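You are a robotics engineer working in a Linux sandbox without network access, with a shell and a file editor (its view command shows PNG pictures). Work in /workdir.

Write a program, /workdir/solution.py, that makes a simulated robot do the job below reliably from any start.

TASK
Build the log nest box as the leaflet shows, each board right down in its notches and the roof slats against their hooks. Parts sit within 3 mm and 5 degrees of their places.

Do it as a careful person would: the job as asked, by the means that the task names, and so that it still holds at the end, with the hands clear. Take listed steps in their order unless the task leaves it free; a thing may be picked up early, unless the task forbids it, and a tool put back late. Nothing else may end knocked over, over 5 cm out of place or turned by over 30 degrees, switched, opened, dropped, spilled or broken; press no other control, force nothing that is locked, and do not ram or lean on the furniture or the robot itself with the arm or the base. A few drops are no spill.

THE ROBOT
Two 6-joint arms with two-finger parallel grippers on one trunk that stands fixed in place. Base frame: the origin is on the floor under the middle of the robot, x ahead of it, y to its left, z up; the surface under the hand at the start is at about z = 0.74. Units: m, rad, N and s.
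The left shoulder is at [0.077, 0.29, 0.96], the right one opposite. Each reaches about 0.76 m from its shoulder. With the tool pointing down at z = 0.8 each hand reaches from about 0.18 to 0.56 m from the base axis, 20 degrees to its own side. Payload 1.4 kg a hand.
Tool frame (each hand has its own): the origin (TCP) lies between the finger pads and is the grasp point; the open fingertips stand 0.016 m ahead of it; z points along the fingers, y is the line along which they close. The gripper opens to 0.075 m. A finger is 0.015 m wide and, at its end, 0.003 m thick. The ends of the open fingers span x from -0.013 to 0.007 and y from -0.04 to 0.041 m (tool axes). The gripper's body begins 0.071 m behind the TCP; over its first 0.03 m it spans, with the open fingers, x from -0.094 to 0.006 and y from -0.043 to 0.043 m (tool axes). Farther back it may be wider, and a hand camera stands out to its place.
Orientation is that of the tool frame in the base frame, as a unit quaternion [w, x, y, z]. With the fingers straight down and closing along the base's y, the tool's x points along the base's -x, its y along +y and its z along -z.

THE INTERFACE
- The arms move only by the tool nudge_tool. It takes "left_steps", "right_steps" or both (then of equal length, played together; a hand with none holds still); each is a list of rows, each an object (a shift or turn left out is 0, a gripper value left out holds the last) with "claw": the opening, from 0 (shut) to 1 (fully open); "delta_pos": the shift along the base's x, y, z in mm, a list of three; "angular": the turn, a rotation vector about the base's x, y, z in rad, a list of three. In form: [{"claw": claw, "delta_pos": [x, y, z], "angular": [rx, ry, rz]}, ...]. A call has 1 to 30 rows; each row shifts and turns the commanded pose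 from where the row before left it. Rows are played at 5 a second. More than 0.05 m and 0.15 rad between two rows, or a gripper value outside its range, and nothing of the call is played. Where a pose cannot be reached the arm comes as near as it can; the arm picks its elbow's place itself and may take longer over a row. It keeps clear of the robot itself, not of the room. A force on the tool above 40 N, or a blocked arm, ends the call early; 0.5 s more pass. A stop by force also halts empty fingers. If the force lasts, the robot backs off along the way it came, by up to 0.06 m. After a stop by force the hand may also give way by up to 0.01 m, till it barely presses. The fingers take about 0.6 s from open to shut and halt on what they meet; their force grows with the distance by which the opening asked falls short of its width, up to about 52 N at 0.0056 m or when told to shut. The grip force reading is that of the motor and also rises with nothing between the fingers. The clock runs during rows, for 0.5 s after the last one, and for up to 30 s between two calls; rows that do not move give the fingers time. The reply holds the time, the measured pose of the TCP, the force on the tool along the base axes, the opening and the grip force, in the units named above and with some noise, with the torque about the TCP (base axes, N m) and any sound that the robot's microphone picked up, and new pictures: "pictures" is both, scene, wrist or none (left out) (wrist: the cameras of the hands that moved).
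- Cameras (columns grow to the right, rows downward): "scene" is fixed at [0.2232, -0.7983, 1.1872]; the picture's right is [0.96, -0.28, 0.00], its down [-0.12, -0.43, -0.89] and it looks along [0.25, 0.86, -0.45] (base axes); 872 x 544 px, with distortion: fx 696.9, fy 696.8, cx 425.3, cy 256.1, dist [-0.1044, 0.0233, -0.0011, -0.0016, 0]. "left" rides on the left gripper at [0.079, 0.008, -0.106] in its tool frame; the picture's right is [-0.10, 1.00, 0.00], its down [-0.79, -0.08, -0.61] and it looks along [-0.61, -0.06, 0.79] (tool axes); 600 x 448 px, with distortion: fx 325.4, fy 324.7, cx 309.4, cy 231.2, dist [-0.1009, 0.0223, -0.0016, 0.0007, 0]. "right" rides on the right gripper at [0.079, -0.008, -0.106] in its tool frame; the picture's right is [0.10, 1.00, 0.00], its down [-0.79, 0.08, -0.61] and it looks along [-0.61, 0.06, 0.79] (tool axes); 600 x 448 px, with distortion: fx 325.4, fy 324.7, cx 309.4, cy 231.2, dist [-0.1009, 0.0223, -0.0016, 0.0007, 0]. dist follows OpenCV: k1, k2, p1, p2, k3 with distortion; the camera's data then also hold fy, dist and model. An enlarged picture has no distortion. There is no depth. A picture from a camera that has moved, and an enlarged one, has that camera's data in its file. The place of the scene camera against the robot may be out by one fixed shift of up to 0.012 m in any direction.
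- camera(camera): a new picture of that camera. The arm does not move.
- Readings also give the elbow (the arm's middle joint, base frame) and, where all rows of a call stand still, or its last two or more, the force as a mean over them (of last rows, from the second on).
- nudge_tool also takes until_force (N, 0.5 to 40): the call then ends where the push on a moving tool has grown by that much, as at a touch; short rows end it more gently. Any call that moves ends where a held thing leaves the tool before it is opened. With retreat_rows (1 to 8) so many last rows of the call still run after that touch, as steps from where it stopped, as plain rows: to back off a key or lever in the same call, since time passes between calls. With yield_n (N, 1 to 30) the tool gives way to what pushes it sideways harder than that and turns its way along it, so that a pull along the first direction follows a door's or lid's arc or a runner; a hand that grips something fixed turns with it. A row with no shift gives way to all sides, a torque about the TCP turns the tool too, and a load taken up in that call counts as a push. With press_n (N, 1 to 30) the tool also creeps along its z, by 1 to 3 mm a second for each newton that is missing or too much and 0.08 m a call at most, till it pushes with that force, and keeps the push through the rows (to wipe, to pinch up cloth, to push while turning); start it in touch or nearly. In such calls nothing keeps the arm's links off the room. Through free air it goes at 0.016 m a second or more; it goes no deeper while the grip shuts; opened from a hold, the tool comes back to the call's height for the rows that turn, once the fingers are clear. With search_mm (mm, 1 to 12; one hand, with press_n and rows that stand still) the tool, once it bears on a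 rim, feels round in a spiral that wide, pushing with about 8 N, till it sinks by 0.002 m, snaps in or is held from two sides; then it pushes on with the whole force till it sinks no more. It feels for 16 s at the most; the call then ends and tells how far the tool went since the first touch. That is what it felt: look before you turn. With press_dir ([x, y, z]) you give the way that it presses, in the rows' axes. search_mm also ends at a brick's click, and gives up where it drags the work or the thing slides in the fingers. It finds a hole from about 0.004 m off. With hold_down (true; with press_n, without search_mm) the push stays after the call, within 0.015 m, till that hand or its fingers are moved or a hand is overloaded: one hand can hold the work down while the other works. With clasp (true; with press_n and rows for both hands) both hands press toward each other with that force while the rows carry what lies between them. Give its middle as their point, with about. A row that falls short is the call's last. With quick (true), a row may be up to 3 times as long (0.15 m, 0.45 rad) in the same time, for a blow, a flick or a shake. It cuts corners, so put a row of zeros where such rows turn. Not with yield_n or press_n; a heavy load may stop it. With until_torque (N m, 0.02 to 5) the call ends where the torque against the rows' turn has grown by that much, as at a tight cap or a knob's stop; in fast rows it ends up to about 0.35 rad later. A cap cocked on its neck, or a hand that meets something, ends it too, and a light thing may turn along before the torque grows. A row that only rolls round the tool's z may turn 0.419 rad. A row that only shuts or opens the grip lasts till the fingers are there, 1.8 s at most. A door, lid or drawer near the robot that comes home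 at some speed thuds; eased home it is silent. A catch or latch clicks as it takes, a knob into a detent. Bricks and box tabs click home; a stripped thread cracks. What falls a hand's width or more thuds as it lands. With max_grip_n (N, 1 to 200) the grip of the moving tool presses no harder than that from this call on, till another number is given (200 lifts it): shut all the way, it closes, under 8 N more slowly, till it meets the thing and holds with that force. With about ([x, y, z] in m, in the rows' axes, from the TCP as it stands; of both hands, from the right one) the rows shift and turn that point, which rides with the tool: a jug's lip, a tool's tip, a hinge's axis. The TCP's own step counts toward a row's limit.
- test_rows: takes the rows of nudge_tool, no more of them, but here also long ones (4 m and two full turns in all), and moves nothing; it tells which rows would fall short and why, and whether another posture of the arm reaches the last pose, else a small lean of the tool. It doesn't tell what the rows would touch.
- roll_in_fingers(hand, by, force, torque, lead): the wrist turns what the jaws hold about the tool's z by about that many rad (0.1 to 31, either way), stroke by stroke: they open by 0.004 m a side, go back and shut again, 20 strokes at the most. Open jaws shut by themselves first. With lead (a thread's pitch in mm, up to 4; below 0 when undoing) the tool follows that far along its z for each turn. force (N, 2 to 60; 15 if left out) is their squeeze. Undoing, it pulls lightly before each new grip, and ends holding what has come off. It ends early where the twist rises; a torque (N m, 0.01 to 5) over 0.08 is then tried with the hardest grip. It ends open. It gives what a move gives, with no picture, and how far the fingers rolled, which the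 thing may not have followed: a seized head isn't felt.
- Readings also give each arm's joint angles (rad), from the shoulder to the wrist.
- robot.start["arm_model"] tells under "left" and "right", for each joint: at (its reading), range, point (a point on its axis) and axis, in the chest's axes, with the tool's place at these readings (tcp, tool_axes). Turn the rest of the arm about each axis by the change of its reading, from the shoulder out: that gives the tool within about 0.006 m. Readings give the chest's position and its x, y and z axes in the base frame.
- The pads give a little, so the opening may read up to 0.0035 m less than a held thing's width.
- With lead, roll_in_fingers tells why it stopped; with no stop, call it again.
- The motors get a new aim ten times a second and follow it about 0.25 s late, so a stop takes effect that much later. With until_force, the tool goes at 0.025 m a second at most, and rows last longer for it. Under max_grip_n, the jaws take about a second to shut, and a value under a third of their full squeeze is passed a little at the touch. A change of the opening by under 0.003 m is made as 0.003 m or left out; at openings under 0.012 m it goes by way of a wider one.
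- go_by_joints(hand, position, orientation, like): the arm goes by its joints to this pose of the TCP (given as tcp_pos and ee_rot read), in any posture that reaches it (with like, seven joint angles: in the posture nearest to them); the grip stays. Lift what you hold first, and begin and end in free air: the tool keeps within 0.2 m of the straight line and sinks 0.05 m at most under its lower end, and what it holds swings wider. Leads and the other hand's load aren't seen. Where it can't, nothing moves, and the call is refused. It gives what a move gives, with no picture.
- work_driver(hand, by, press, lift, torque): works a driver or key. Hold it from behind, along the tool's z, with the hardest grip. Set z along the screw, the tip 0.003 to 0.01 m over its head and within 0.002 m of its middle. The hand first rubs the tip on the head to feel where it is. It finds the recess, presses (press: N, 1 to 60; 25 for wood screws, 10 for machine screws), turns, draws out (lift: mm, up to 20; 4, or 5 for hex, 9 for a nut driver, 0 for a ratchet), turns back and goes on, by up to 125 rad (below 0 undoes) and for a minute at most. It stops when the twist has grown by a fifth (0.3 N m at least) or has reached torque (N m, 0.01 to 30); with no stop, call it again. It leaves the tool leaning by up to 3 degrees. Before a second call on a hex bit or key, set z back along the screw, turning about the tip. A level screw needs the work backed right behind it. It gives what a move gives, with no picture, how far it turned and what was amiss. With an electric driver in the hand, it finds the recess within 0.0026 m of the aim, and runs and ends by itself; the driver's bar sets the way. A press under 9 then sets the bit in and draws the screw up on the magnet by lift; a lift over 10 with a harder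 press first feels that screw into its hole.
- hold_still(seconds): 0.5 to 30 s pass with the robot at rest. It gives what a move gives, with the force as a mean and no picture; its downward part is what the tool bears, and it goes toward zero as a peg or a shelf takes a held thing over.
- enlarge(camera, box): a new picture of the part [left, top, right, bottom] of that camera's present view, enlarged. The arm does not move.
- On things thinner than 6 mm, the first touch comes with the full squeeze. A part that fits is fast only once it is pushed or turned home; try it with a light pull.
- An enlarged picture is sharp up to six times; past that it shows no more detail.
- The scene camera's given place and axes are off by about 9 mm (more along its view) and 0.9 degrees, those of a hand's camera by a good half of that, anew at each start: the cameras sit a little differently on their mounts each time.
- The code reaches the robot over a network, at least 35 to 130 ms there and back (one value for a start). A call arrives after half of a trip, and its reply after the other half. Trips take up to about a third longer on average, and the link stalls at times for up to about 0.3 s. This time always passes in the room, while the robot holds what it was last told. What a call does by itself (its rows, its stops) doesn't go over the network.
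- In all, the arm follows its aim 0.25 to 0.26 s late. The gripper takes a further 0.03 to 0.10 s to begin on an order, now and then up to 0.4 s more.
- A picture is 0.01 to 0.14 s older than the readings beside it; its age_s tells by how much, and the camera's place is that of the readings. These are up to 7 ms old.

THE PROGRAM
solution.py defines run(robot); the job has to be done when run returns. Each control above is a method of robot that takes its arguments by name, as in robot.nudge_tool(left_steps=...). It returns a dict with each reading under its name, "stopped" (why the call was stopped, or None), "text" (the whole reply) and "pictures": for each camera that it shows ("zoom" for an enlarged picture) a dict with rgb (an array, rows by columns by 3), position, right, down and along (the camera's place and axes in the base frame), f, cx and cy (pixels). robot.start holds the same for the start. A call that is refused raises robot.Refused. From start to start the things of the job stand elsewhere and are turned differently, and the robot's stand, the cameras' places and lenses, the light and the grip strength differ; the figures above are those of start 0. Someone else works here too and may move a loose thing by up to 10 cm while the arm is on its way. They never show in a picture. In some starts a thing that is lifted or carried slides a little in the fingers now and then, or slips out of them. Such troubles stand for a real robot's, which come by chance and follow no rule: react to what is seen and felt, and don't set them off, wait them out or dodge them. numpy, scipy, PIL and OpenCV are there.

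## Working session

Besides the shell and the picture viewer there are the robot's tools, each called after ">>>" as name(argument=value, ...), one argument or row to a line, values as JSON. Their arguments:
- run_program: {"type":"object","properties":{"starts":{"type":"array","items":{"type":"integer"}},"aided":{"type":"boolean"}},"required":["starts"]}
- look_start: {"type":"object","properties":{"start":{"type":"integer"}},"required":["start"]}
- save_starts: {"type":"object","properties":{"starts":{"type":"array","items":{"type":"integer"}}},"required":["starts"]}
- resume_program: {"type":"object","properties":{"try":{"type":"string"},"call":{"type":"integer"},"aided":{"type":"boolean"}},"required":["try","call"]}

Start 0 reads:
clock: 0.0
left_tcp_pos: [0.3091, 0.1282, 0.9722]
left_ee_rot: [0.003, 0.0, 1.0, -0.005]
left_force: [-0.9, -0.4, 0.5]
left_torque: [0.0, -0.01, -0.04]
left_finger_gap: 0.0749
left_grip_force: 0.1
left_joint angles: [0.527, 0.25, 0.0, 1.574, 1.309, 1.564, 0.527]
left_elbow: [0.134, 0.257, 1.2159]
right_tcp_pos: [0.3187, -0.1061, 0.9716]
right_ee_rot: [0.008, -0.002, 1.0, 0.006]
right_force: [-0.7, 0.2, -1.0]
right_torque: [-0.01, -0.03, -0.04]
right_finger_gap: 0.0749
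right_grip_force: 0.1
right_joint angles: [0.569, 0.318, 0.0, 1.487, 1.318, 1.569, 0.565]
right_elbow: [0.146, -0.245, 1.2109]
chest position: [-0.0001, 0.0, 0.9598]
chest axes: [[1.0, -0.0002, 0.0], [0.0002, 1.0, 0.0], [0.0, 0.0, 1.0]]
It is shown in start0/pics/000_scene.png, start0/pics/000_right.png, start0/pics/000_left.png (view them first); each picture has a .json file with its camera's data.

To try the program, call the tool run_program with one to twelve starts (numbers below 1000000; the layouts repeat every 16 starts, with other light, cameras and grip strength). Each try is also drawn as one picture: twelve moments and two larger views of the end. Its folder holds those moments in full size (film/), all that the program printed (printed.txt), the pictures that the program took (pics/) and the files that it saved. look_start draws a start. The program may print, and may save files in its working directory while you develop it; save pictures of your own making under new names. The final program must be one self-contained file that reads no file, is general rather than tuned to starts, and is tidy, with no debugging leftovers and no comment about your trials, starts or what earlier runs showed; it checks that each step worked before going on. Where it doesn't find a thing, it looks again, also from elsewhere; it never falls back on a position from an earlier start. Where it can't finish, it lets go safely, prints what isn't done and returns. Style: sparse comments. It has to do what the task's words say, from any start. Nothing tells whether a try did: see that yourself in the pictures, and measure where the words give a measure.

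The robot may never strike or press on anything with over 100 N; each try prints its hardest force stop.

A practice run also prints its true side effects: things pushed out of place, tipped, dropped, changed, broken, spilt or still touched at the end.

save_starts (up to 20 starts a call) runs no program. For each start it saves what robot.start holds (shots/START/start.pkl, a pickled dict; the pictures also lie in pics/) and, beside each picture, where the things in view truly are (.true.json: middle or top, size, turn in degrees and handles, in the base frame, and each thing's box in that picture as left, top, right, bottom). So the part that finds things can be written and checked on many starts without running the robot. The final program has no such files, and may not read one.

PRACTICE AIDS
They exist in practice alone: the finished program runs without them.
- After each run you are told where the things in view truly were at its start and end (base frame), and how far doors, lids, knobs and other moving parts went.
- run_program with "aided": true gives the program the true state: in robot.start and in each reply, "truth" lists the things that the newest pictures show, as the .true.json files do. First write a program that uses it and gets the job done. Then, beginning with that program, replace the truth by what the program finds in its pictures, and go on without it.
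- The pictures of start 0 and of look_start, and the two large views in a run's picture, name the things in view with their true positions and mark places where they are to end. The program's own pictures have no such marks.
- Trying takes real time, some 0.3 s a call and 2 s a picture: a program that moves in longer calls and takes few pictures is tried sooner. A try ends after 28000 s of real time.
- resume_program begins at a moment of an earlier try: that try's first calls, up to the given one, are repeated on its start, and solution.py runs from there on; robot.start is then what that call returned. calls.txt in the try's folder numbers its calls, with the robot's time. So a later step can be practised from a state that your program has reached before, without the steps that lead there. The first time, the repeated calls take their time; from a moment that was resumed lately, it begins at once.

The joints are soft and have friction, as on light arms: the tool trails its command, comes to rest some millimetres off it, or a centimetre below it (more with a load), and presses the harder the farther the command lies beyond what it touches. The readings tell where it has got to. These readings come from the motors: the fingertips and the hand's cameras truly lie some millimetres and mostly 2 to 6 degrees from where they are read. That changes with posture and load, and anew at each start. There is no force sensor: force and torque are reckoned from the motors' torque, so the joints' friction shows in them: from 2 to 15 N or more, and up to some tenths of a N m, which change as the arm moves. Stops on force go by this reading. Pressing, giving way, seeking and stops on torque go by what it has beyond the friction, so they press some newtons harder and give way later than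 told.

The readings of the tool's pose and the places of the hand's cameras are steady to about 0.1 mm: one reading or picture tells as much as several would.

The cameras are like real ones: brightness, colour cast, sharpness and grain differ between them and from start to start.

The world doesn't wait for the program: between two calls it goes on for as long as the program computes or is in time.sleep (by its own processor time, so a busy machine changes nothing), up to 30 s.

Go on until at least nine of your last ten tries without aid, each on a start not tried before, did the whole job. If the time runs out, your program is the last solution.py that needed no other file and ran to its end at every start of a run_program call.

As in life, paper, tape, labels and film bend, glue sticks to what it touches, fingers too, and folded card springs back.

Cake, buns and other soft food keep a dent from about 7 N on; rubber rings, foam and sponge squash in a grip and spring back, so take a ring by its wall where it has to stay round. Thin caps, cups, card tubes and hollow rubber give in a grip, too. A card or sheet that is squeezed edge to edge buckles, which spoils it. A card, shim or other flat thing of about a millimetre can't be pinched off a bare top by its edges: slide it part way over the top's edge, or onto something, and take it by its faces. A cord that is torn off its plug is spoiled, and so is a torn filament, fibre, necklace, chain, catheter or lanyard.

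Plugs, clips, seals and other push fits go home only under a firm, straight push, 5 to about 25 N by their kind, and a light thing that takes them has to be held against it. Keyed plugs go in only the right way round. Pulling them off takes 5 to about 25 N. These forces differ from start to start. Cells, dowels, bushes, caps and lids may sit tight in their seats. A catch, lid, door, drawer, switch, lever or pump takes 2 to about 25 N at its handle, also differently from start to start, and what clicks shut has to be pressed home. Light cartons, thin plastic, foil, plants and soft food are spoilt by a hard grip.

```bash
cd /workdir; ls -laR . | head -50; cat start0/pics/*.json; nproc; free -g; python3 -c "import numpy, scipy, cv2, PIL; print(numpy.__version__, scipy.__version__, cv2.__version__, PIL.__version__)"
```

```text
.:
total 16
drwxr-xr-x  4 agent agent 4096 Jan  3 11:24 .
drwxr-xr-x 22 root  root  4096 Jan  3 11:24 ..
drwxr-xr-x  2 agent agent 4096 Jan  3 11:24 pics
drwxr-xr-x  3 agent agent 4096 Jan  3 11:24 start0

./pics:
total 8
drwxr-xr-x 2 agent agent 4096 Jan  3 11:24 .
drwxr-xr-x 4 agent agent 4096 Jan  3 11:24 ..

./start0:
total 12
drwxr-xr-x 3 agent agent 4096 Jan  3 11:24 .
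drwxr-xr-x 4 agent agent 4096 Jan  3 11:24 ..
drwxr-xr-x 2 agent agent 4096 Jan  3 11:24 pics

./start0/pics:
total 1396
drwxr-xr-x 2 agent agent   4096 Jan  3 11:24 .
drwxr-xr-x 3 agent agent   4096 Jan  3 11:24 ..
-rw-r--r-- 1 agent agent    276 Jan  1  1970 000_left.json
-rw-r--r-- 1 agent agent 383993 Jan  1  1970 000_left.png
-rw-r--r-- 1 agent agent    276 Jan  1  1970 000_right.json
-rw-r--r-- 1 agent agent 333782 Jan  1  1970 000_right.png
-rw-r--r-- 1 agent agent    278 Jan  1  1970 000_scene.json
-rw-r--r-- 1 agent agent 684743 Jan  1  1970 000_scene.png
{"position": [0.2286, 0.138, 1.0759], "right": [0.0981, 0.9951, -0.0121], "down": [0.7833, -0.0697, 0.6177], "along": [0.6137, -0.07, -0.7864], "f": 325.4, "cx": 309.4, "cy": 231.2, "fy": 324.7, "dist": [-0.1009, 0.0223, -0.0016, 0.0007, 0], "model": "radial", "age_s": 0.029}{"position": [0.2369, -0.1156, 1.0759], "right": [-0.0998, 0.995, 0.008], "down": [0.7764, 0.0728, 0.6261], "along": [0.6224, 0.0687, -0.7797], "f": 325.4, "cx": 309.4, "cy": 231.2, "fy": 324.7, "dist": [-0.1009, 0.0223, -0.0016, 0.0007, 0], "model": "radial", "age_s": 0.015}{"position": [0.2232, -0.7983, 1.1872], "right": [0.9613, -0.2754, 0.0], "down": [-0.123, -0.4294, -0.8947], "along": [0.2464, 0.8601, -0.4467], "f": 696.9, "cx": 425.3, "cy": 256.1, "fy": 696.8, "dist": [-0.1044, 0.0233, -0.0011, -0.0016, 0], "model": "radial", "age_s": 0.099}2
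               total        used        free      shared  buff/cache   available
Mem:               3           0           3           0           0           3
Swap:              0           0           0
2.3.5 1.16.1 4.12.0 12.3.0
```

View /workdir/start0/pics/000_scene.png

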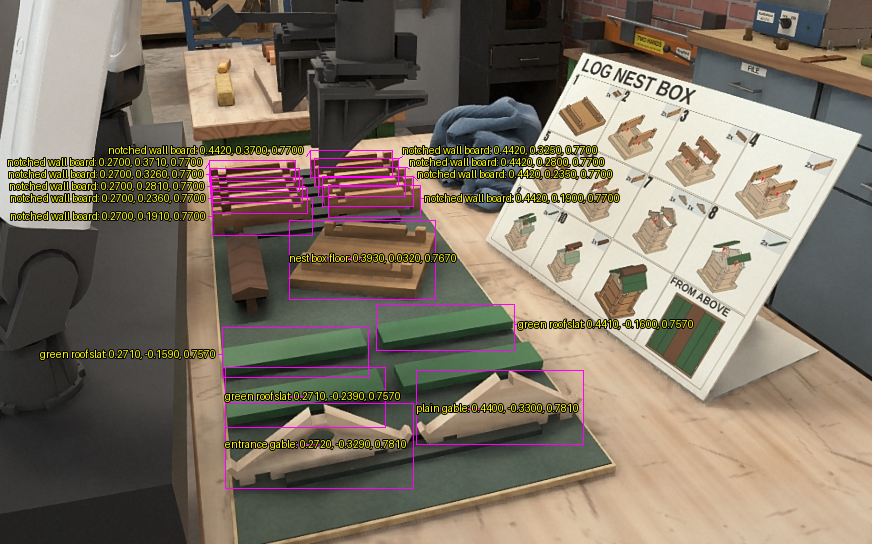

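View /workdir/start0/pics/000_right.png

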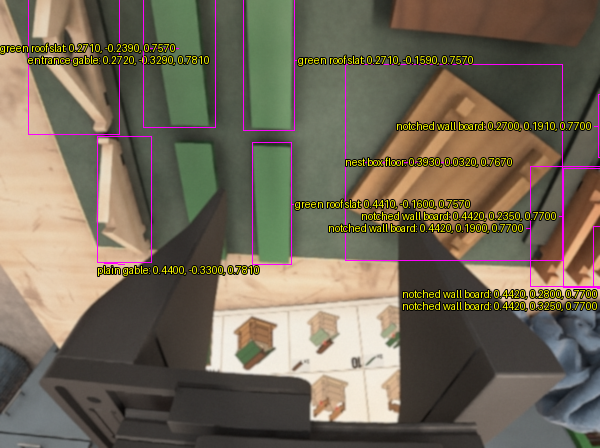

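View /workdir/start0/pics/000_left.png

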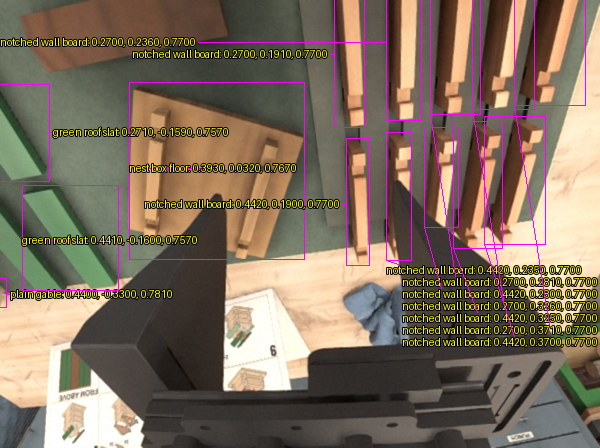

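>>> save_starts(
  starts=[0,1,2,3,4,5,6,7,8,9,10,11,12,13,14,15],
)

```text
shots/0: start.pkl, pics/000_scene.true.json, pics/000_right.true.json, pics/000_left.true.json
shots/1: start.pkl, pics/000_scene.true.json, pics/000_right.true.json, pics/000_left.true.json
shots/2: start.pkl, pics/000_scene.true.json, pics/000_right.true.json, pics/000_left.true.json
shots/3: start.pkl, pics/000_scene.true.json, pics/000_right.true.json, pics/000_left.true.json
shots/4: start.pkl, pics/000_scene.true.json, pics/000_right.true.json, pics/000_left.true.json
shots/5: start.pkl, pics/000_scene.true.json, pics/000_right.true.json, pics/000_left.true.json
shots/6: start.pkl, pics/000_scene.true.json, pics/000_right.true.json, pics/000_left.true.json
shots/7: start.pkl, pics/000_scene.true.json, pics/000_right.true.json, pics/000_left.true.json
shots/8: start.pkl, pics/000_scene.true.json, pics/000_right.true.json, pics/000_left.true.json
shots/9: start.pkl, pics/000_scene.true.json, pics/000_right.true.json, pics/000_left.true.json
shots/10: start.pkl, pics/000_scene.true.json, pics/000_right.true.json, pics/000_left.true.json
shots/11: start.pkl, pics/000_scene.true.json, pics/000_right.true.json, pics/000_left.true.json
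shots/12: start.pkl, pics/000_scene.true.json, pics/000_right.true.json, pics/000_left.true.json
shots/13: start.pkl, pics/000_scene.true.json, pics/000_right.true.json, pics/000_left.true.json
shots/14: start.pkl, pics/000_scene.true.json, pics/000_right.true.json, pics/000_left.true.json
shots/15: start.pkl, pics/000_scene.true.json, pics/000_right.true.json, pics/000_left.true.json
```

>>> look_start(
  start=1,
)

```text
clock: 0.0
left_tcp_pos: [0.3233, 0.0901, 0.9711]
left_ee_rot: [0.006, 0.002, 1.0, -0.003]
left_force: [-0.1, 0.1, -1.0]
left_torque: [-0.03, 0.01, -0.03]
left_finger_gap: 0.0749
left_grip_force: 0.1
left_joint angles: [0.6, 0.374, 0.0, 1.412, 1.34, 1.571, 0.597]
left_elbow: [0.1559, 0.2339, 1.2059]
right_tcp_pos: [0.298, -0.1418, 1.0177]
right_ee_rot: [-0.011, -0.004, 1.0, -0.003]
right_force: [-0.5, 0.2, -0.3]
right_torque: [-0.01, 0.02, -0.01]
right_finger_gap: 0.0749
right_grip_force: 0.0
right_joint angles: [0.51, 0.227, 0.0, 1.424, 1.511, 1.564, 0.501]
right_elbow: [0.1292, -0.2609, 1.2169]
chest position: [-0.0, -0.0001, 0.9601]
chest axes: [[1.0, 0.0, 0.0], [0.0, 1.0, 0.0], [0.0, 0.0, 1.0]]
pictures: runs/002_start1/pics/000_scene.png, runs/002_start1/pics/000_right.png, runs/002_start1/pics/000_left.png
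```

```bash
cd /workdir; ls -R shots/0 runs; cat shots/0/pics/000_scene.true.json; echo; python3 -c "
import pickle
s=pickle.load(open('shots/0/start.pkl','rb'))
for k,v in s.items():
    if k=='pictures':
        for c,p in v.items(): print(c,{a:(b if a!='rgb' else b.shape) for a,b in p.items()})
    else: print(k,':',v)
"
```

```text
runs:
002_start1

runs/002_start1:
pics

runs/002_start1/pics:
000_left.json
000_left.png
000_right.json
000_right.png
000_scene.json
000_scene.png

shots/0:
pics
start.pkl

shots/0/pics:
000_left.json
000_left.png
000_left.true.json
000_right.json
000_right.png
000_right.true.json
000_scene.json
000_scene.png
000_scene.true.json
{"time_s": 0.0, "things": [{"name": "nest box floor", "centre": [0.393, 0.032, 0.767], "size": [0.164, 0.164, 0.035], "yaw": -26.0, "tilt": 0, "foot_top_z": [0.75, 0.785], "box": [289, 220, 435, 299]}, {"name": "notched wall board", "centre": [0.27, 0.191, 0.77], "size": [0.144, 0.012, 0.04], "yaw": 0.0, "tilt": 0, "foot_top_z": [0.75, 0.79], "box": [212, 197, 312, 235]}, {"name": "notched wall board", "centre": [0.442, 0.19, 0.77], "size": [0.144, 0.012, 0.04], "yaw": 0.0, "tilt": 0, "foot_top_z": [0.75, 0.79], "box": [328, 185, 420, 217]}, {"name": "notched wall board", "centre": [0.27, 0.236, 0.77], "size": [0.144, 0.012, 0.04], "yaw": 0.0, "tilt": 0, "foot_top_z": [0.75, 0.79], "box": [212, 187, 307, 213]}, {"name": "notched wall board", "centre": [0.442, 0.235, 0.77], "size": [0.144, 0.012, 0.04], "yaw": 0.0, "tilt": 0, "foot_top_z": [0.75, 0.79], "box": [322, 176, 413, 206]}, {"name": "notched wall board", "centre": [0.27, 0.281, 0.77], "size": [0.144, 0.012, 0.04], "yaw": 0.0, "tilt": 0, "foot_top_z": [0.75, 0.79], "box": [211, 177, 302, 202]}, {"name": "notched wall board", "centre": [0.442, 0.28, 0.77],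 "size": [0.144, 0.012, 0.04], "yaw": 0.0, "tilt": 0, "foot_top_z": [0.75, 0.79], "box": [318, 167, 405, 196]}, {"name": "notched wall board", "centre": [0.27, 0.326, 0.77], "size": [0.144, 0.012, 0.04], "yaw": 0.0, "tilt": 0, "foot_top_z": [0.75, 0.79], "box": [210, 168, 299, 191]}, {"name": "notched wall board", "centre": [0.442, 0.325, 0.77], "size": [0.144, 0.012, 0.04], "yaw": 0.0, "tilt": 0, "foot_top_z": [0.75, 0.79], "box": [314, 158, 398, 186]}, {"name": "notched wall board", "centre": [0.27, 0.371, 0.77], "size": [0.144, 0.012, 0.04], "yaw": 0.0, "tilt": 0, "foot_top_z": [0.75, 0.79], "box": [209, 160, 295, 181]}, {"name": "notched wall board", "centre": [0.442, 0.37, 0.77], "size": [0.144, 0.012, 0.04], "yaw": 0.0, "tilt": 0, "foot_top_z": [0.75, 0.79], "box": [310, 150, 392, 177]}, {"name": "entrance gable", "centre": [0.272, -0.329, 0.781], "size": [0.161, 0.012, 0.063], "yaw": 0.0, "tilt": 0, "foot_top_z": [0.75, 0.813], "box": [225, 403, 413, 488]}, {"name": "plain gable", "centre": [0.44, -0.33, 0.781], "size": [0.161, 0.012, 0.063], "yaw": 0.0, "tilt": 0, "foot_top_z": [0.75, 0.813], "box": [416, 370, 583, 444]}, {"name": "green roof slat", "centre": [0.271, -0.159, 0.757], "size": [0.038, 0.152, 0.014], "yaw": -90.0, "tilt": 0, "foot_top_z": [0.75, 0.764], "box": [222, 327, 368, 377]}, {"name": "green roof slat", "centre": [0.441, -0.16, 0.757], "size": [0.038, 0.152, 0.014], "yaw": -90.0, "tilt": 0, "foot_top_z": [0.75, 0.764], "box": [376, 304, 514, 350]}, {"name": "green roof slat", "centre": [0.271, -0.239, 0.757], "size": [0.038, 0.152, 0.014], "yaw": -90.0, "tilt": 0, "foot_top_z": [0.75, 0.764], "box": [225, 367, 385, 427]}]}
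stopped : None
text : clock: 0.0
left_tcp_pos: [0.3091, 0.1282, 0.9722]
left_ee_rot: [0.003, 0.0, 1.0, -0.005]
left_force: [-0.9, -0.4, 0.5]
left_torque: [0.0, -0.01, -0.04]
left_finger_gap: 0.0749
left_grip_force: 0.1
left_joint angles: [0.527, 0.25, 0.0, 1.574, 1.309, 1.564, 0.527]
left_elbow: [0.134, 0.257, 1.2159]
right_tcp_pos: [0.3187, -0.1061, 0.9716]
right_ee_rot: [0.008, -0.002, 1.0, 0.006]
right_force: [-0.7, 0.2, -1.0]
right_torque: [-0.01, -0.03, -0.04]
right_finger_gap: 0.0749
right_grip_force: 0.1
right_joint angles: [0.569, 0.318, 0.0, 1.487, 1.318, 1.569, 0.565]
right_elbow: [0.146, -0.245, 1.2109]
chest position: [-0.0001, 0.0, 0.9598]
chest axes: [[1.0, -0.0002, 0.0], [0.0002, 1.0, 0.0], [0.0, 0.0, 1.0]]
clock : 0.0
left_tcp_pos : [0.3091, 0.1282, 0.9722]
left_ee_rot : [0.003, 0.0, 1.0, -0.005]
left_force : [-0.9, -0.4, 0.5]
left_torque : [0.0, -0.01, -0.04]
left_finger_gap : 0.0749
left_grip_force : 0.1
left_joint angles : [0.527, 0.25, 0.0, 1.574, 1.309, 1.564, 0.527]
left_elbow : [0.134, 0.257, 1.2159]
right_tcp_pos : [0.3187, -0.1061, 0.9716]
right_ee_rot : [0.008, -0.002, 1.0, 0.006]
right_force : [-0.7, 0.2, -1.0]
right_torque : [-0.01, -0.03, -0.04]
right_finger_gap : 0.0749
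right_grip_force : 0.1
right_joint angles : [0.569, 0.318, 0.0, 1.487, 1.318, 1.569, 0.565]
right_elbow : [0.146, -0.245, 1.2109]
chest position : [-0.0001, 0.0, 0.9598]
chest axes : [[1.0, -0.0002, 0.0], [0.0002, 1.0, 0.0], [0.0, 0.0, 1.0]]
scene {'position': array([ 0.2232, -0.7983,  1.1872]), 'right': array([ 0.9613, -0.2754,  0.    ]), 'down': array([-0.123 , -0.4294, -0.8947]), 'along': array([ 0.2464,  0.8601, -0.4467]), 'f': 696.9, 'cx': 425.3, 'cy': 256.1, 'fy': 696.8, 'dist': array([-0.1044,  0.0233, -0.0011, -0.0016,  0.    ]), 'model': 'radial', 'age_s': 0.099, 'rgb': (544, 872, 3)}
right {'position': array([ 0.2369, -0.1156,  1.0759]), 'right': array([-0.0998,  0.995 ,  0.008 ]), 'down': array([0.7764, 0.0728, 0.6261]), 'along': array([ 0.6224,  0.0687, -0.7797]), 'f': 325.4, 'cx': 309.4, 'cy': 231.2, 'fy': 324.7, 'dist': array([-0.1009,  0.0223, -0.0016,  0.0007,  0.    ]), 'model': 'radial', 'age_s': 0.015, 'rgb': (448, 600, 3)}
left {'position': array([0.2286, 0.138 , 1.0759]), 'right': array([ 0.0981,  0.9951, -0.0121]), 'down': array([ 0.7833, -0.0697,  0.6177]), 'along': array([ 0.6137, -0.07  , -0.7864]), 'f': 325.4, 'cx': 309.4, 'cy': 231.2, 'fy': 324.7, 'dist': array([-0.1009,  0.0223, -0.0016,  0.0007,  0.    ]), 'model': 'radial', 'age_s': 0.029, 'rgb': (448, 600, 3)}
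arm_model : {'left': {'at': [0.52639, 0.24976, 0.00017, 1.57359, 1.309, 1.56382, 0.52709], 'range': [[-2.58309, 3.01942], [-1.53589, 2.05949], [0.0, 0.0], [0.03491, 3.05433], [-1.53589, 1.53589], [0.03491, 3.10669], [-2.05949, 2.05949]], 'point': [[0.06, 0.3, -0.0409], [0.0773, 0.2899, 0.0], [0.0773, 0.2899, 0.0], [0.1337, 0.2572, 0.2558], [0.3518, 0.1304, 0.2527], [0.3865, 0.1103, 0.1791], [0.3525, 0.1297, 0.1434]], 'axis': [[0.0, 0.0, -1.0], [0.5024, 0.8646, 0.0], [0.0, 0.0, 0.0], [0.5024, 0.8646, 0.0], [0.5024, 0.8646, 0.0], [0.8646, -0.5024, 0.0093], [-0.0046, 0.0107, 0.9999]], 'slides': [False, False, False, False, False, False, False], 'tcp': [0.3091, 0.1283, 0.0122], 'tool_axes': [[-1.0, -0.0007, -0.0046], [-0.0006, 0.9999, -0.0107], [0.0046, -0.0107, -0.9999]]}, 'right': {'at': [0.56898, 0.31748, 0.0, 1.4865, 1.31772, 1.56923, 0.56549], 'range': [[-2.58309, 3.01942], [-1.53589, 2.05949], [0.0, 0.0], [0.03491, 3.05433], [-1.53589, 1.53589], [0.03491, 3.10669], [-2.05949, 2.05949]], 'point': [[0.06, -0.3, -0.0409], [0.0768, -0.2892, 0.0], [0.0768, -0.2892, 0.0], [0.1462, -0.2448, 0.2508], [0.3587, -0.1089, 0.2526], [0.3933, -0.0868, 0.1794], [0.3606, -0.1077, 0.1433]], 'axis': [[0.0, 0.0, 1.0], [-0.5388, 0.8424, 0.0], [0.0, 0.0, 0.0], [-0.5388, 0.8424, 0.0], [-0.5388, 0.8424, 0.0], [-0.8422, -0.5387, -0.0199], [0.016, 0.012, -0.9998]], 'slides': [False, False, False, False, False, False, False], 'tcp': [0.3186, -0.1063, 0.0116], 'tool_axes': [[-0.9999, -0.0036, -0.016], [-0.0038, 0.9999, 0.0119], [0.016, 0.012, -0.9998]]}}
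```

View /workdir/runs/002_start1/pics/000_scene.png

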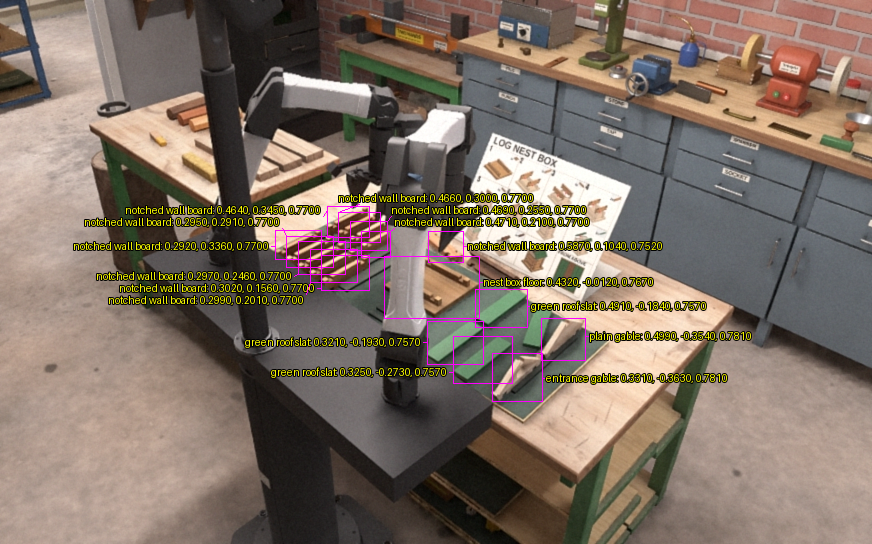

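```bash
cd /workdir; mkdir -p tmp; cat > tmp/mont.py <<'E'
import pickle,cv2,numpy as np,json
for g in range(4):
    ims=[]
    for i in range(g*4,g*4+4):
        s=pickle.load(open(f'shots/{i}/start.pkl','rb'))
        im=s['pictures']['scene']['rgb'].copy()
        cv2.putText(im,str(i),(10,40),0,1.5,(255,255,0),3)
        ims.append(im)
    m=np.vstack([np.hstack(ims[:2]),np.hstack(ims[2:])])
    cv2.imwrite(f'tmp/scene{g}.png',m[...,::-1])
for i in range(16):
    s=pickle.load(open(f'shots/{i}/start.pkl','rb'))
    p=s['pictures']
    print(i,p['scene']['position'],p['scene']['f'],p['scene']['rgb'].shape,p['left']['f'],p['left']['rgb'].shape,p['left']['dist'],p['right']['f'],s['left_tcp_pos'],s['right_tcp_pos'], s['chest position'])
    T={}
    for c in ('scene','left','right'):
        for t in json.load(open(f'shots/{i}/pics/000_{c}.true.json'))['things']:
            T[(t['name'],tuple(t.get('centre',t.get('top',[]))))]=t
    for k in sorted(T): 
        t=T[k]
        if i<4 or 'floor' in k[0] or 'ridge' in k[0]: print('    ',k,t.get('yaw'),t.get('size'),t.get('foot_top_z'))
E
python3 tmp/mont.py
```

```text
0 [ 0.2232 -0.7983  1.1872] 696.9 (544, 872, 3) 325.4 (448, 600, 3) [-0.1009  0.0223 -0.0016  0.0007  0.    ] 325.4 [0.3091, 0.1282, 0.9722] [0.3187, -0.1061, 0.9716] [-0.0001, 0.0, 0.9598]
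     ('entrance gable', (0.272, -0.329, 0.781)) 0.0 [0.161, 0.012, 0.063] [0.75, 0.813]
     ('green roof slat', (0.271, -0.239, 0.757)) -90.0 [0.038, 0.152, 0.014] [0.75, 0.764]
     ('green roof slat', (0.271, -0.159, 0.757)) -90.0 [0.038, 0.152, 0.014] [0.75, 0.764]
     ('green roof slat', (0.441, -0.16, 0.757)) -90.0 [0.038, 0.152, 0.014] [0.75, 0.764]
     ('nest box floor', (0.393, 0.032, 0.767)) -26.0 [0.164, 0.164, 0.035] [0.75, 0.785]
     ('notched wall board', (0.27, 0.191, 0.77)) 0.0 [0.144, 0.012, 0.04] [0.75, 0.79]
     ('notched wall board', (0.27, 0.236, 0.77)) 0.0 [0.144, 0.012, 0.04] [0.75, 0.79]
     ('notched wall board', (0.27, 0.281, 0.77)) 0.0 [0.144, 0.012, 0.04] [0.75, 0.79]
     ('notched wall board', (0.27, 0.326, 0.77)) 0.0 [0.144, 0.012, 0.04] [0.75, 0.79]
     ('notched wall board', (0.27, 0.371, 0.77)) 0.0 [0.144, 0.012, 0.04] [0.75, 0.79]
     ('notched wall board', (0.442, 0.19, 0.77)) 0.0 [0.144, 0.012, 0.04] [0.75, 0.79]
     ('notched wall board', (0.442, 0.235, 0.77)) 0.0 [0.144, 0.012, 0.04] [0.75, 0.79]
     ('notched wall board', (0.442, 0.28, 0.77)) 0.0 [0.144, 0.012, 0.04] [0.75, 0.79]
     ('notched wall board', (0.442, 0.325, 0.77)) 0.0 [0.144, 0.012, 0.04] [0.75, 0.79]
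     ('notched wall board', (0.442, 0.37, 0.77)) 0.0 [0.144, 0.012, 0.04] [0.75, 0.79]
     ('plain gable', (0.44, -0.33, 0.781)) 0.0 [0.161, 0.012, 0.063] [0.75, 0.813]
1 [-0.5542 -0.9776  1.7637] 705.3 (544, 872, 3) 325.4 (448, 600, 3) [-0.1009  0.0223 -0.0016  0.0007  0.    ] 325.4 [0.3233, 0.0901, 0.9711] [0.298, -0.1418, 1.0177] [-0.0, -0.0001, 0.9601]
     ('entrance gable', (0.331, -0.363, 0.781)) 3.0 [0.161, 0.012, 0.063] [0.75, 0.813]
     ('green roof slat', (0.321, -0.193, 0.757)) -87.0 [0.038, 0.152, 0.014] [0.75, 0.764]
     ('green roof slat', (0.325, -0.273, 0.757)) -87.0 [0.038, 0.152, 0.014] [0.75, 0.764]
     ('green roof slat', (0.491, -0.184, 0.757)) -87.0 [0.038, 0.152, 0.014] [0.75, 0.764]
     ('nest box floor', (0.432, -0.012, 0.767)) -87.0 [0.164, 0.164, 0.035] [0.75, 0.785]
     ('notched wall board', (0.292, 0.336, 0.77)) 3.0 [0.144, 0.012, 0.04] [0.75, 0.79]
     ('notched wall board', (0.295, 0.291, 0.77)) 3.0 [0.144, 0.012, 0.04] [0.75, 0.79]
     ('notched wall board', (0.297, 0.246, 0.77)) 3.0 [0.144, 0.012, 0.04] [0.75, 0.79]
     ('notched wall board', (0.299, 0.201, 0.77)) 3.0 [0.144, 0.012, 0.04] [0.75, 0.79]
     ('notched wall board', (0.302, 0.156, 0.77)) 3.0 [0.144, 0.012, 0.04] [0.75, 0.79]
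     ('notched wall board', (0.464, 0.345, 0.77)) 3.0 [0.144, 0.012, 0.04] [0.75, 0.79]
     ('notched wall board', (0.466, 0.3, 0.77)) 3.0 [0.144, 0.012, 0.04] [0.75, 0.79]
     ('notched wall board', (0.469, 0.255, 0.77)) 3.0 [0.144, 0.012, 0.04] [0.75, 0.79]
     ('notched wall board', (0.471, 0.21, 0.77)) 3.0 [0.144, 0.012, 0.04] [0.75, 0.79]
     ('notched wall board', (0.587, 0.104, 0.752)) 76.0 [0.144, 0.012, 0.04] [0.74, 0.763]
     ('plain gable', (0.499, -0.354, 0.781)) 3.0 [0.161, 0.012, 0.063] [0.75, 0.813]
2 [0.1649 0.4383 1.6787] 653.7 (544, 872, 3) 325.4 (448, 600, 3) [-0.1009  0.0223 -0.0016  0.0007  0.    ] 325.4 [0.2917, 0.414, 0.9701] [0.3127, -0.2411, 0.972] [0.0001, -0.0002, 0.9598]
     ('entrance gable', (0.238, -0.409, 0.781)) -8.0 [0.161, 0.012, 0.063] [0.75, 0.813]
     ('green roof slat', (0.25, -0.32, 0.757)) -98.0 [0.038, 0.152, 0.014] [0.75, 0.764]
     ('green roof slat', (0.268, -0.216, 0.757)) -92.0 [0.038, 0.152, 0.014] [0.75, 0.764]
     ('green roof slat', (0.43, -0.265, 0.757)) -98.0 [0.038, 0.152, 0.014] [0.75, 0.764]
     ('nest box floor', (0.418, -0.092, 0.767)) -169.0 [0.164, 0.164, 0.035] [0.75, 0.785]
     ('notched wall board', (0.311, 0.106, 0.77)) -8.0 [0.144, 0.012, 0.04] [0.75, 0.79]
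     ('notched wall board', (0.318, 0.15, 0.77)) -8.0 [0.144, 0.012, 0.04] [0.75, 0.79]
     ('notched wall board', (0.324, 0.195, 0.77)) -8.0 [0.144, 0.012, 0.04] [0.75, 0.79]
     ('notched wall board', (0.331, 0.239, 0.77)) -8.0 [0.144, 0.012, 0.04] [0.75, 0.79]
     ('notched wall board', (0.337, 0.284, 0.77)) -8.0 [0.144, 0.012, 0.04] [0.75, 0.79]
     ('notched wall board', (0.482, 0.081, 0.77)) -8.0 [0.144, 0.012, 0.04] [0.75, 0.79]
     ('notched wall board', (0.488, 0.126, 0.77)) -8.0 [0.144, 0.012, 0.04] [0.75, 0.79]
     ('notched wall board', (0.495, 0.17, 0.77)) -8.0 [0.144, 0.012, 0.04] [0.75, 0.79]
     ('notched wall board', (0.501, 0.215, 0.77)) -8.0 [0.144, 0.012, 0.04] [0.75, 0.79]
     ('notched wall board', (0.508, 0.259, 0.77)) -8.0 [0.144, 0.012, 0.04] [0.75, 0.79]
     ('plain gable', (0.404, -0.433, 0.781)) -8.0 [0.161, 0.012, 0.063] [0.75, 0.813]
3 [-0.4905  0.8349  2.088 ] 705.3 (544, 872, 3) 325.4 (448, 600, 3) [-0.1009  0.0223 -0.0016  0.0007  0.    ] 325.4 [0.2754, 0.4477, 1.0157] [0.3433, -0.1948, 0.9714] [-0.0, 0.0001, 0.9599]
     ('entrance gable', (0.273, -0.387, 0.781)) 2.0 [0.161, 0.012, 0.063] [0.75, 0.813]
     ('green roof slat', (0.268, -0.217, 0.757)) -88.0 [0.038, 0.152, 0.014] [0.75, 0.764]
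     ('green roof slat', (0.27, -0.297, 0.757)) -88.0 [0.038, 0.152, 0.014] [0.75, 0.764]
     ('green roof slat', (0.438, -0.212, 0.757)) -88.0 [0.038, 0.152, 0.014] [0.75, 0.764]
     ('nest box floor', (0.39, 0.011, 0.767)) -92.0 [0.164, 0.164, 0.035] [0.75, 0.785]
     ('notched wall board', (0.252, 0.313, 0.77)) 2.0 [0.144, 0.012, 0.04] [0.75, 0.79]
     ('notched wall board', (0.253, 0.268, 0.77)) 2.0 [0.144, 0.012, 0.04] [0.75, 0.79]
     ('notched wall board', (0.254, 0.223, 0.77)) 2.0 [0.144, 0.012, 0.04] [0.75, 0.79]
     ('notched wall board', (0.255, 0.178, 0.77)) 2.0 [0.144, 0.012, 0.04] [0.75, 0.79]
     ('notched wall board', (0.257, 0.133, 0.77)) 2.0 [0.144, 0.012, 0.04] [0.75, 0.79]
     ('notched wall board', (0.424, 0.318, 0.77)) 2.0 [0.144, 0.012, 0.04] [0.75, 0.79]
     ('notched wall board', (0.425, 0.273, 0.77)) 2.0 [0.144, 0.012, 0.04] [0.75, 0.79]
     ('notched wall board', (0.426, 0.228, 0.77)) 2.0 [0.144, 0.012, 0.04] [0.75, 0.79]
     ('notched wall board', (0.427, 0.183, 0.77)) 2.0 [0.144, 0.012, 0.04] [0.75, 0.79]
     ('notched wall board', (0.541, 0.08, 0.746)) -85.0 [0.144, 0.012, 0.04] [0.74, 0.752]
     ('plain gable', (0.441, -0.382, 0.781)) 2.0 [0.161, 0.012, 0.063] [0.75, 0.813]
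4 [0.036  0.6198 1.8509] 705.3 (544, 872, 3) 325.4 (448, 600, 3) [-0.1009  0.0223 -0.0016  0.0007  0.    ] 325.4 [0.3207, 0.0984, 0.9703] [0.2931, -0.1612, 1.0177] [0.0, -0.0001, 0.96]
     ('nest box floor', (0.434, -0.074, 0.767)) -99.0 [0.164, 0.164, 0.035] [0.75, 0.785]
5 [-0.8227 -1.2409  2.1134] 705.3 (544, 872, 3) 325.4 (448, 600, 3) [-0.1009  0.0223 -0.0016  0.0007  0.    ] 325.4 [0.3126, 0.1224, 0.9717] [0.3102, -0.1271, 1.003] [0.0002, -0.0, 0.96]
     ('nest box floor', (0.413, -0.022, 0.767)) -160.0 [0.164, 0.164, 0.035] [0.75, 0.785]
6 [ 0.0685 -0.0896  2.1157] 705.3 (544, 872, 3) 325.4 (448, 600, 3) [-0.1009  0.0223 -0.0016  0.0007  0.    ] 325.4 [0.2753, 0.4451, 0.9703] [0.2925, -0.1608, 1.0229] [-0.0, -0.0001, 0.96]
     ('nest box floor', (0.46, -0.041, 0.767)) -48.0 [0.164, 0.164, 0.035] [0.75, 0.785]
7 [-0.1243  0.8308  2.1933] 705.3 (544, 872, 3) 325.4 (448, 600, 3) [-0.1009  0.0223 -0.0016  0.0007  0.    ] 325.4 [0.306, 0.1365, 0.9722] [0.3107, -0.1257, 0.9923] [0.0, -0.0001, 0.96]
     ('nest box floor', (0.414, 0.0, 0.767)) 91.0 [0.164, 0.164, 0.035] [0.75, 0.785]
8 [ 0.185  -0.5212  1.5615] 527.2 (544, 872, 3) 325.4 (448, 600, 3) [-0.1009  0.0223 -0.0016  0.0007  0.    ] 325.4 [0.2691, 0.348, 0.9712] [0.3106, -0.3676, 0.9683] [-0.0001, 0.0001, 0.9603]
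     ('nest box floor', (0.433, 0.222, 0.767)) 109.0 [0.164, 0.164, 0.035] [0.75, 0.785]
9 [ 0.3599 -0.7249  1.4304] 619.8 (544, 872, 3) 325.4 (448, 600, 3) [-0.1009  0.0223 -0.0016  0.0007  0.    ] 325.4 [0.3083, 0.1278, 0.9712] [0.3005, -0.147, 0.9705] [0.0, 0.0001, 0.96]
     ('nest box floor', (0.416, -0.029, 0.767)) -84.0 [0.164, 0.164, 0.035] [0.75, 0.785]
10 [ 0.231  -0.7094  1.4358] 636.7 (544, 872, 3) 325.4 (448, 600, 3) [-0.1009  0.0223 -0.0016  0.0007  0.    ] 325.4 [0.2759, 0.4417, 0.9691] [0.3479, -0.1901, 0.9713] [0.0001, 0.0001, 0.9601]
     ('nest box floor', (0.43, -0.06, 0.767)) 5.0 [0.164, 0.164, 0.035] [0.75, 0.785]
11 [ 0.2166 -0.7593  1.3559] 560.8 (544, 872, 3) 325.4 (448, 600, 3) [-0.1009  0.0223 -0.0016  0.0007  0.    ] 325.4 [0.2869, 0.4264, 0.9696] [0.3212, -0.2288, 0.9716] [0.0001, 0.0, 0.9599]
     ('nest box floor', (0.476, -0.09, 0.767)) -121.0 [0.164, 0.164, 0.035] [0.75, 0.785]
12 [-0.9033 -1.1629  2.2134] 705.3 (544, 872, 3) 325.4 (448, 600, 3) [-0.1009  0.0223 -0.0016  0.0007  0.    ] 325.4 [0.2957, 0.409, 0.9899] [0.3053, -0.2499, 0.9705] [0.0, 0.0001, 0.96]
     ('nest box floor', (0.454, -0.105, 0.767)) -101.0 [0.164, 0.164, 0.035] [0.75, 0.785]
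13 [ 0.1587 -0.803   1.4222] 558.7 (544, 872, 3) 325.4 (448, 600, 3) [-0.1009  0.0223 -0.0016  0.0007  0.    ] 325.4 [0.303, 0.3866, 0.9706] [0.2979, -0.2581, 0.9714] [0.0, 0.0001, 0.9602]
     ('nest box floor', (0.437, -0.154, 0.767)) 81.0 [0.164, 0.164, 0.035] [0.75, 0.785]
14 [0.1691 0.7337 1.3505] 574.5 (544, 872, 3) 325.4 (448, 600, 3) [-0.1009  0.0223 -0.0016  0.0007  0.    ] 325.4 [0.3108, 0.123, 1.0051] [0.3093, -0.1276, 0.9706] [0.0, 0.0001, 0.9601]
     ('nest box floor', (0.485, 0.046, 0.767)) -89.0 [0.164, 0.164, 0.035] [0.75, 0.785]
15 [ 0.3126 -0.9621  1.6043] 705.3 (544, 872, 3) 325.4 (448, 600, 3) [-0.1009  0.0223 -0.0016  0.0007  0.    ] 325.4 [0.3118, 0.1173, 0.9723] [0.3064, -0.1272, 0.9719] [-0.0001, 0.0, 0.9601]
     ('nest box floor', (0.462, 0.015, 0.767)) 100.0 [0.164, 0.164, 0.035] [0.75, 0.785]
```

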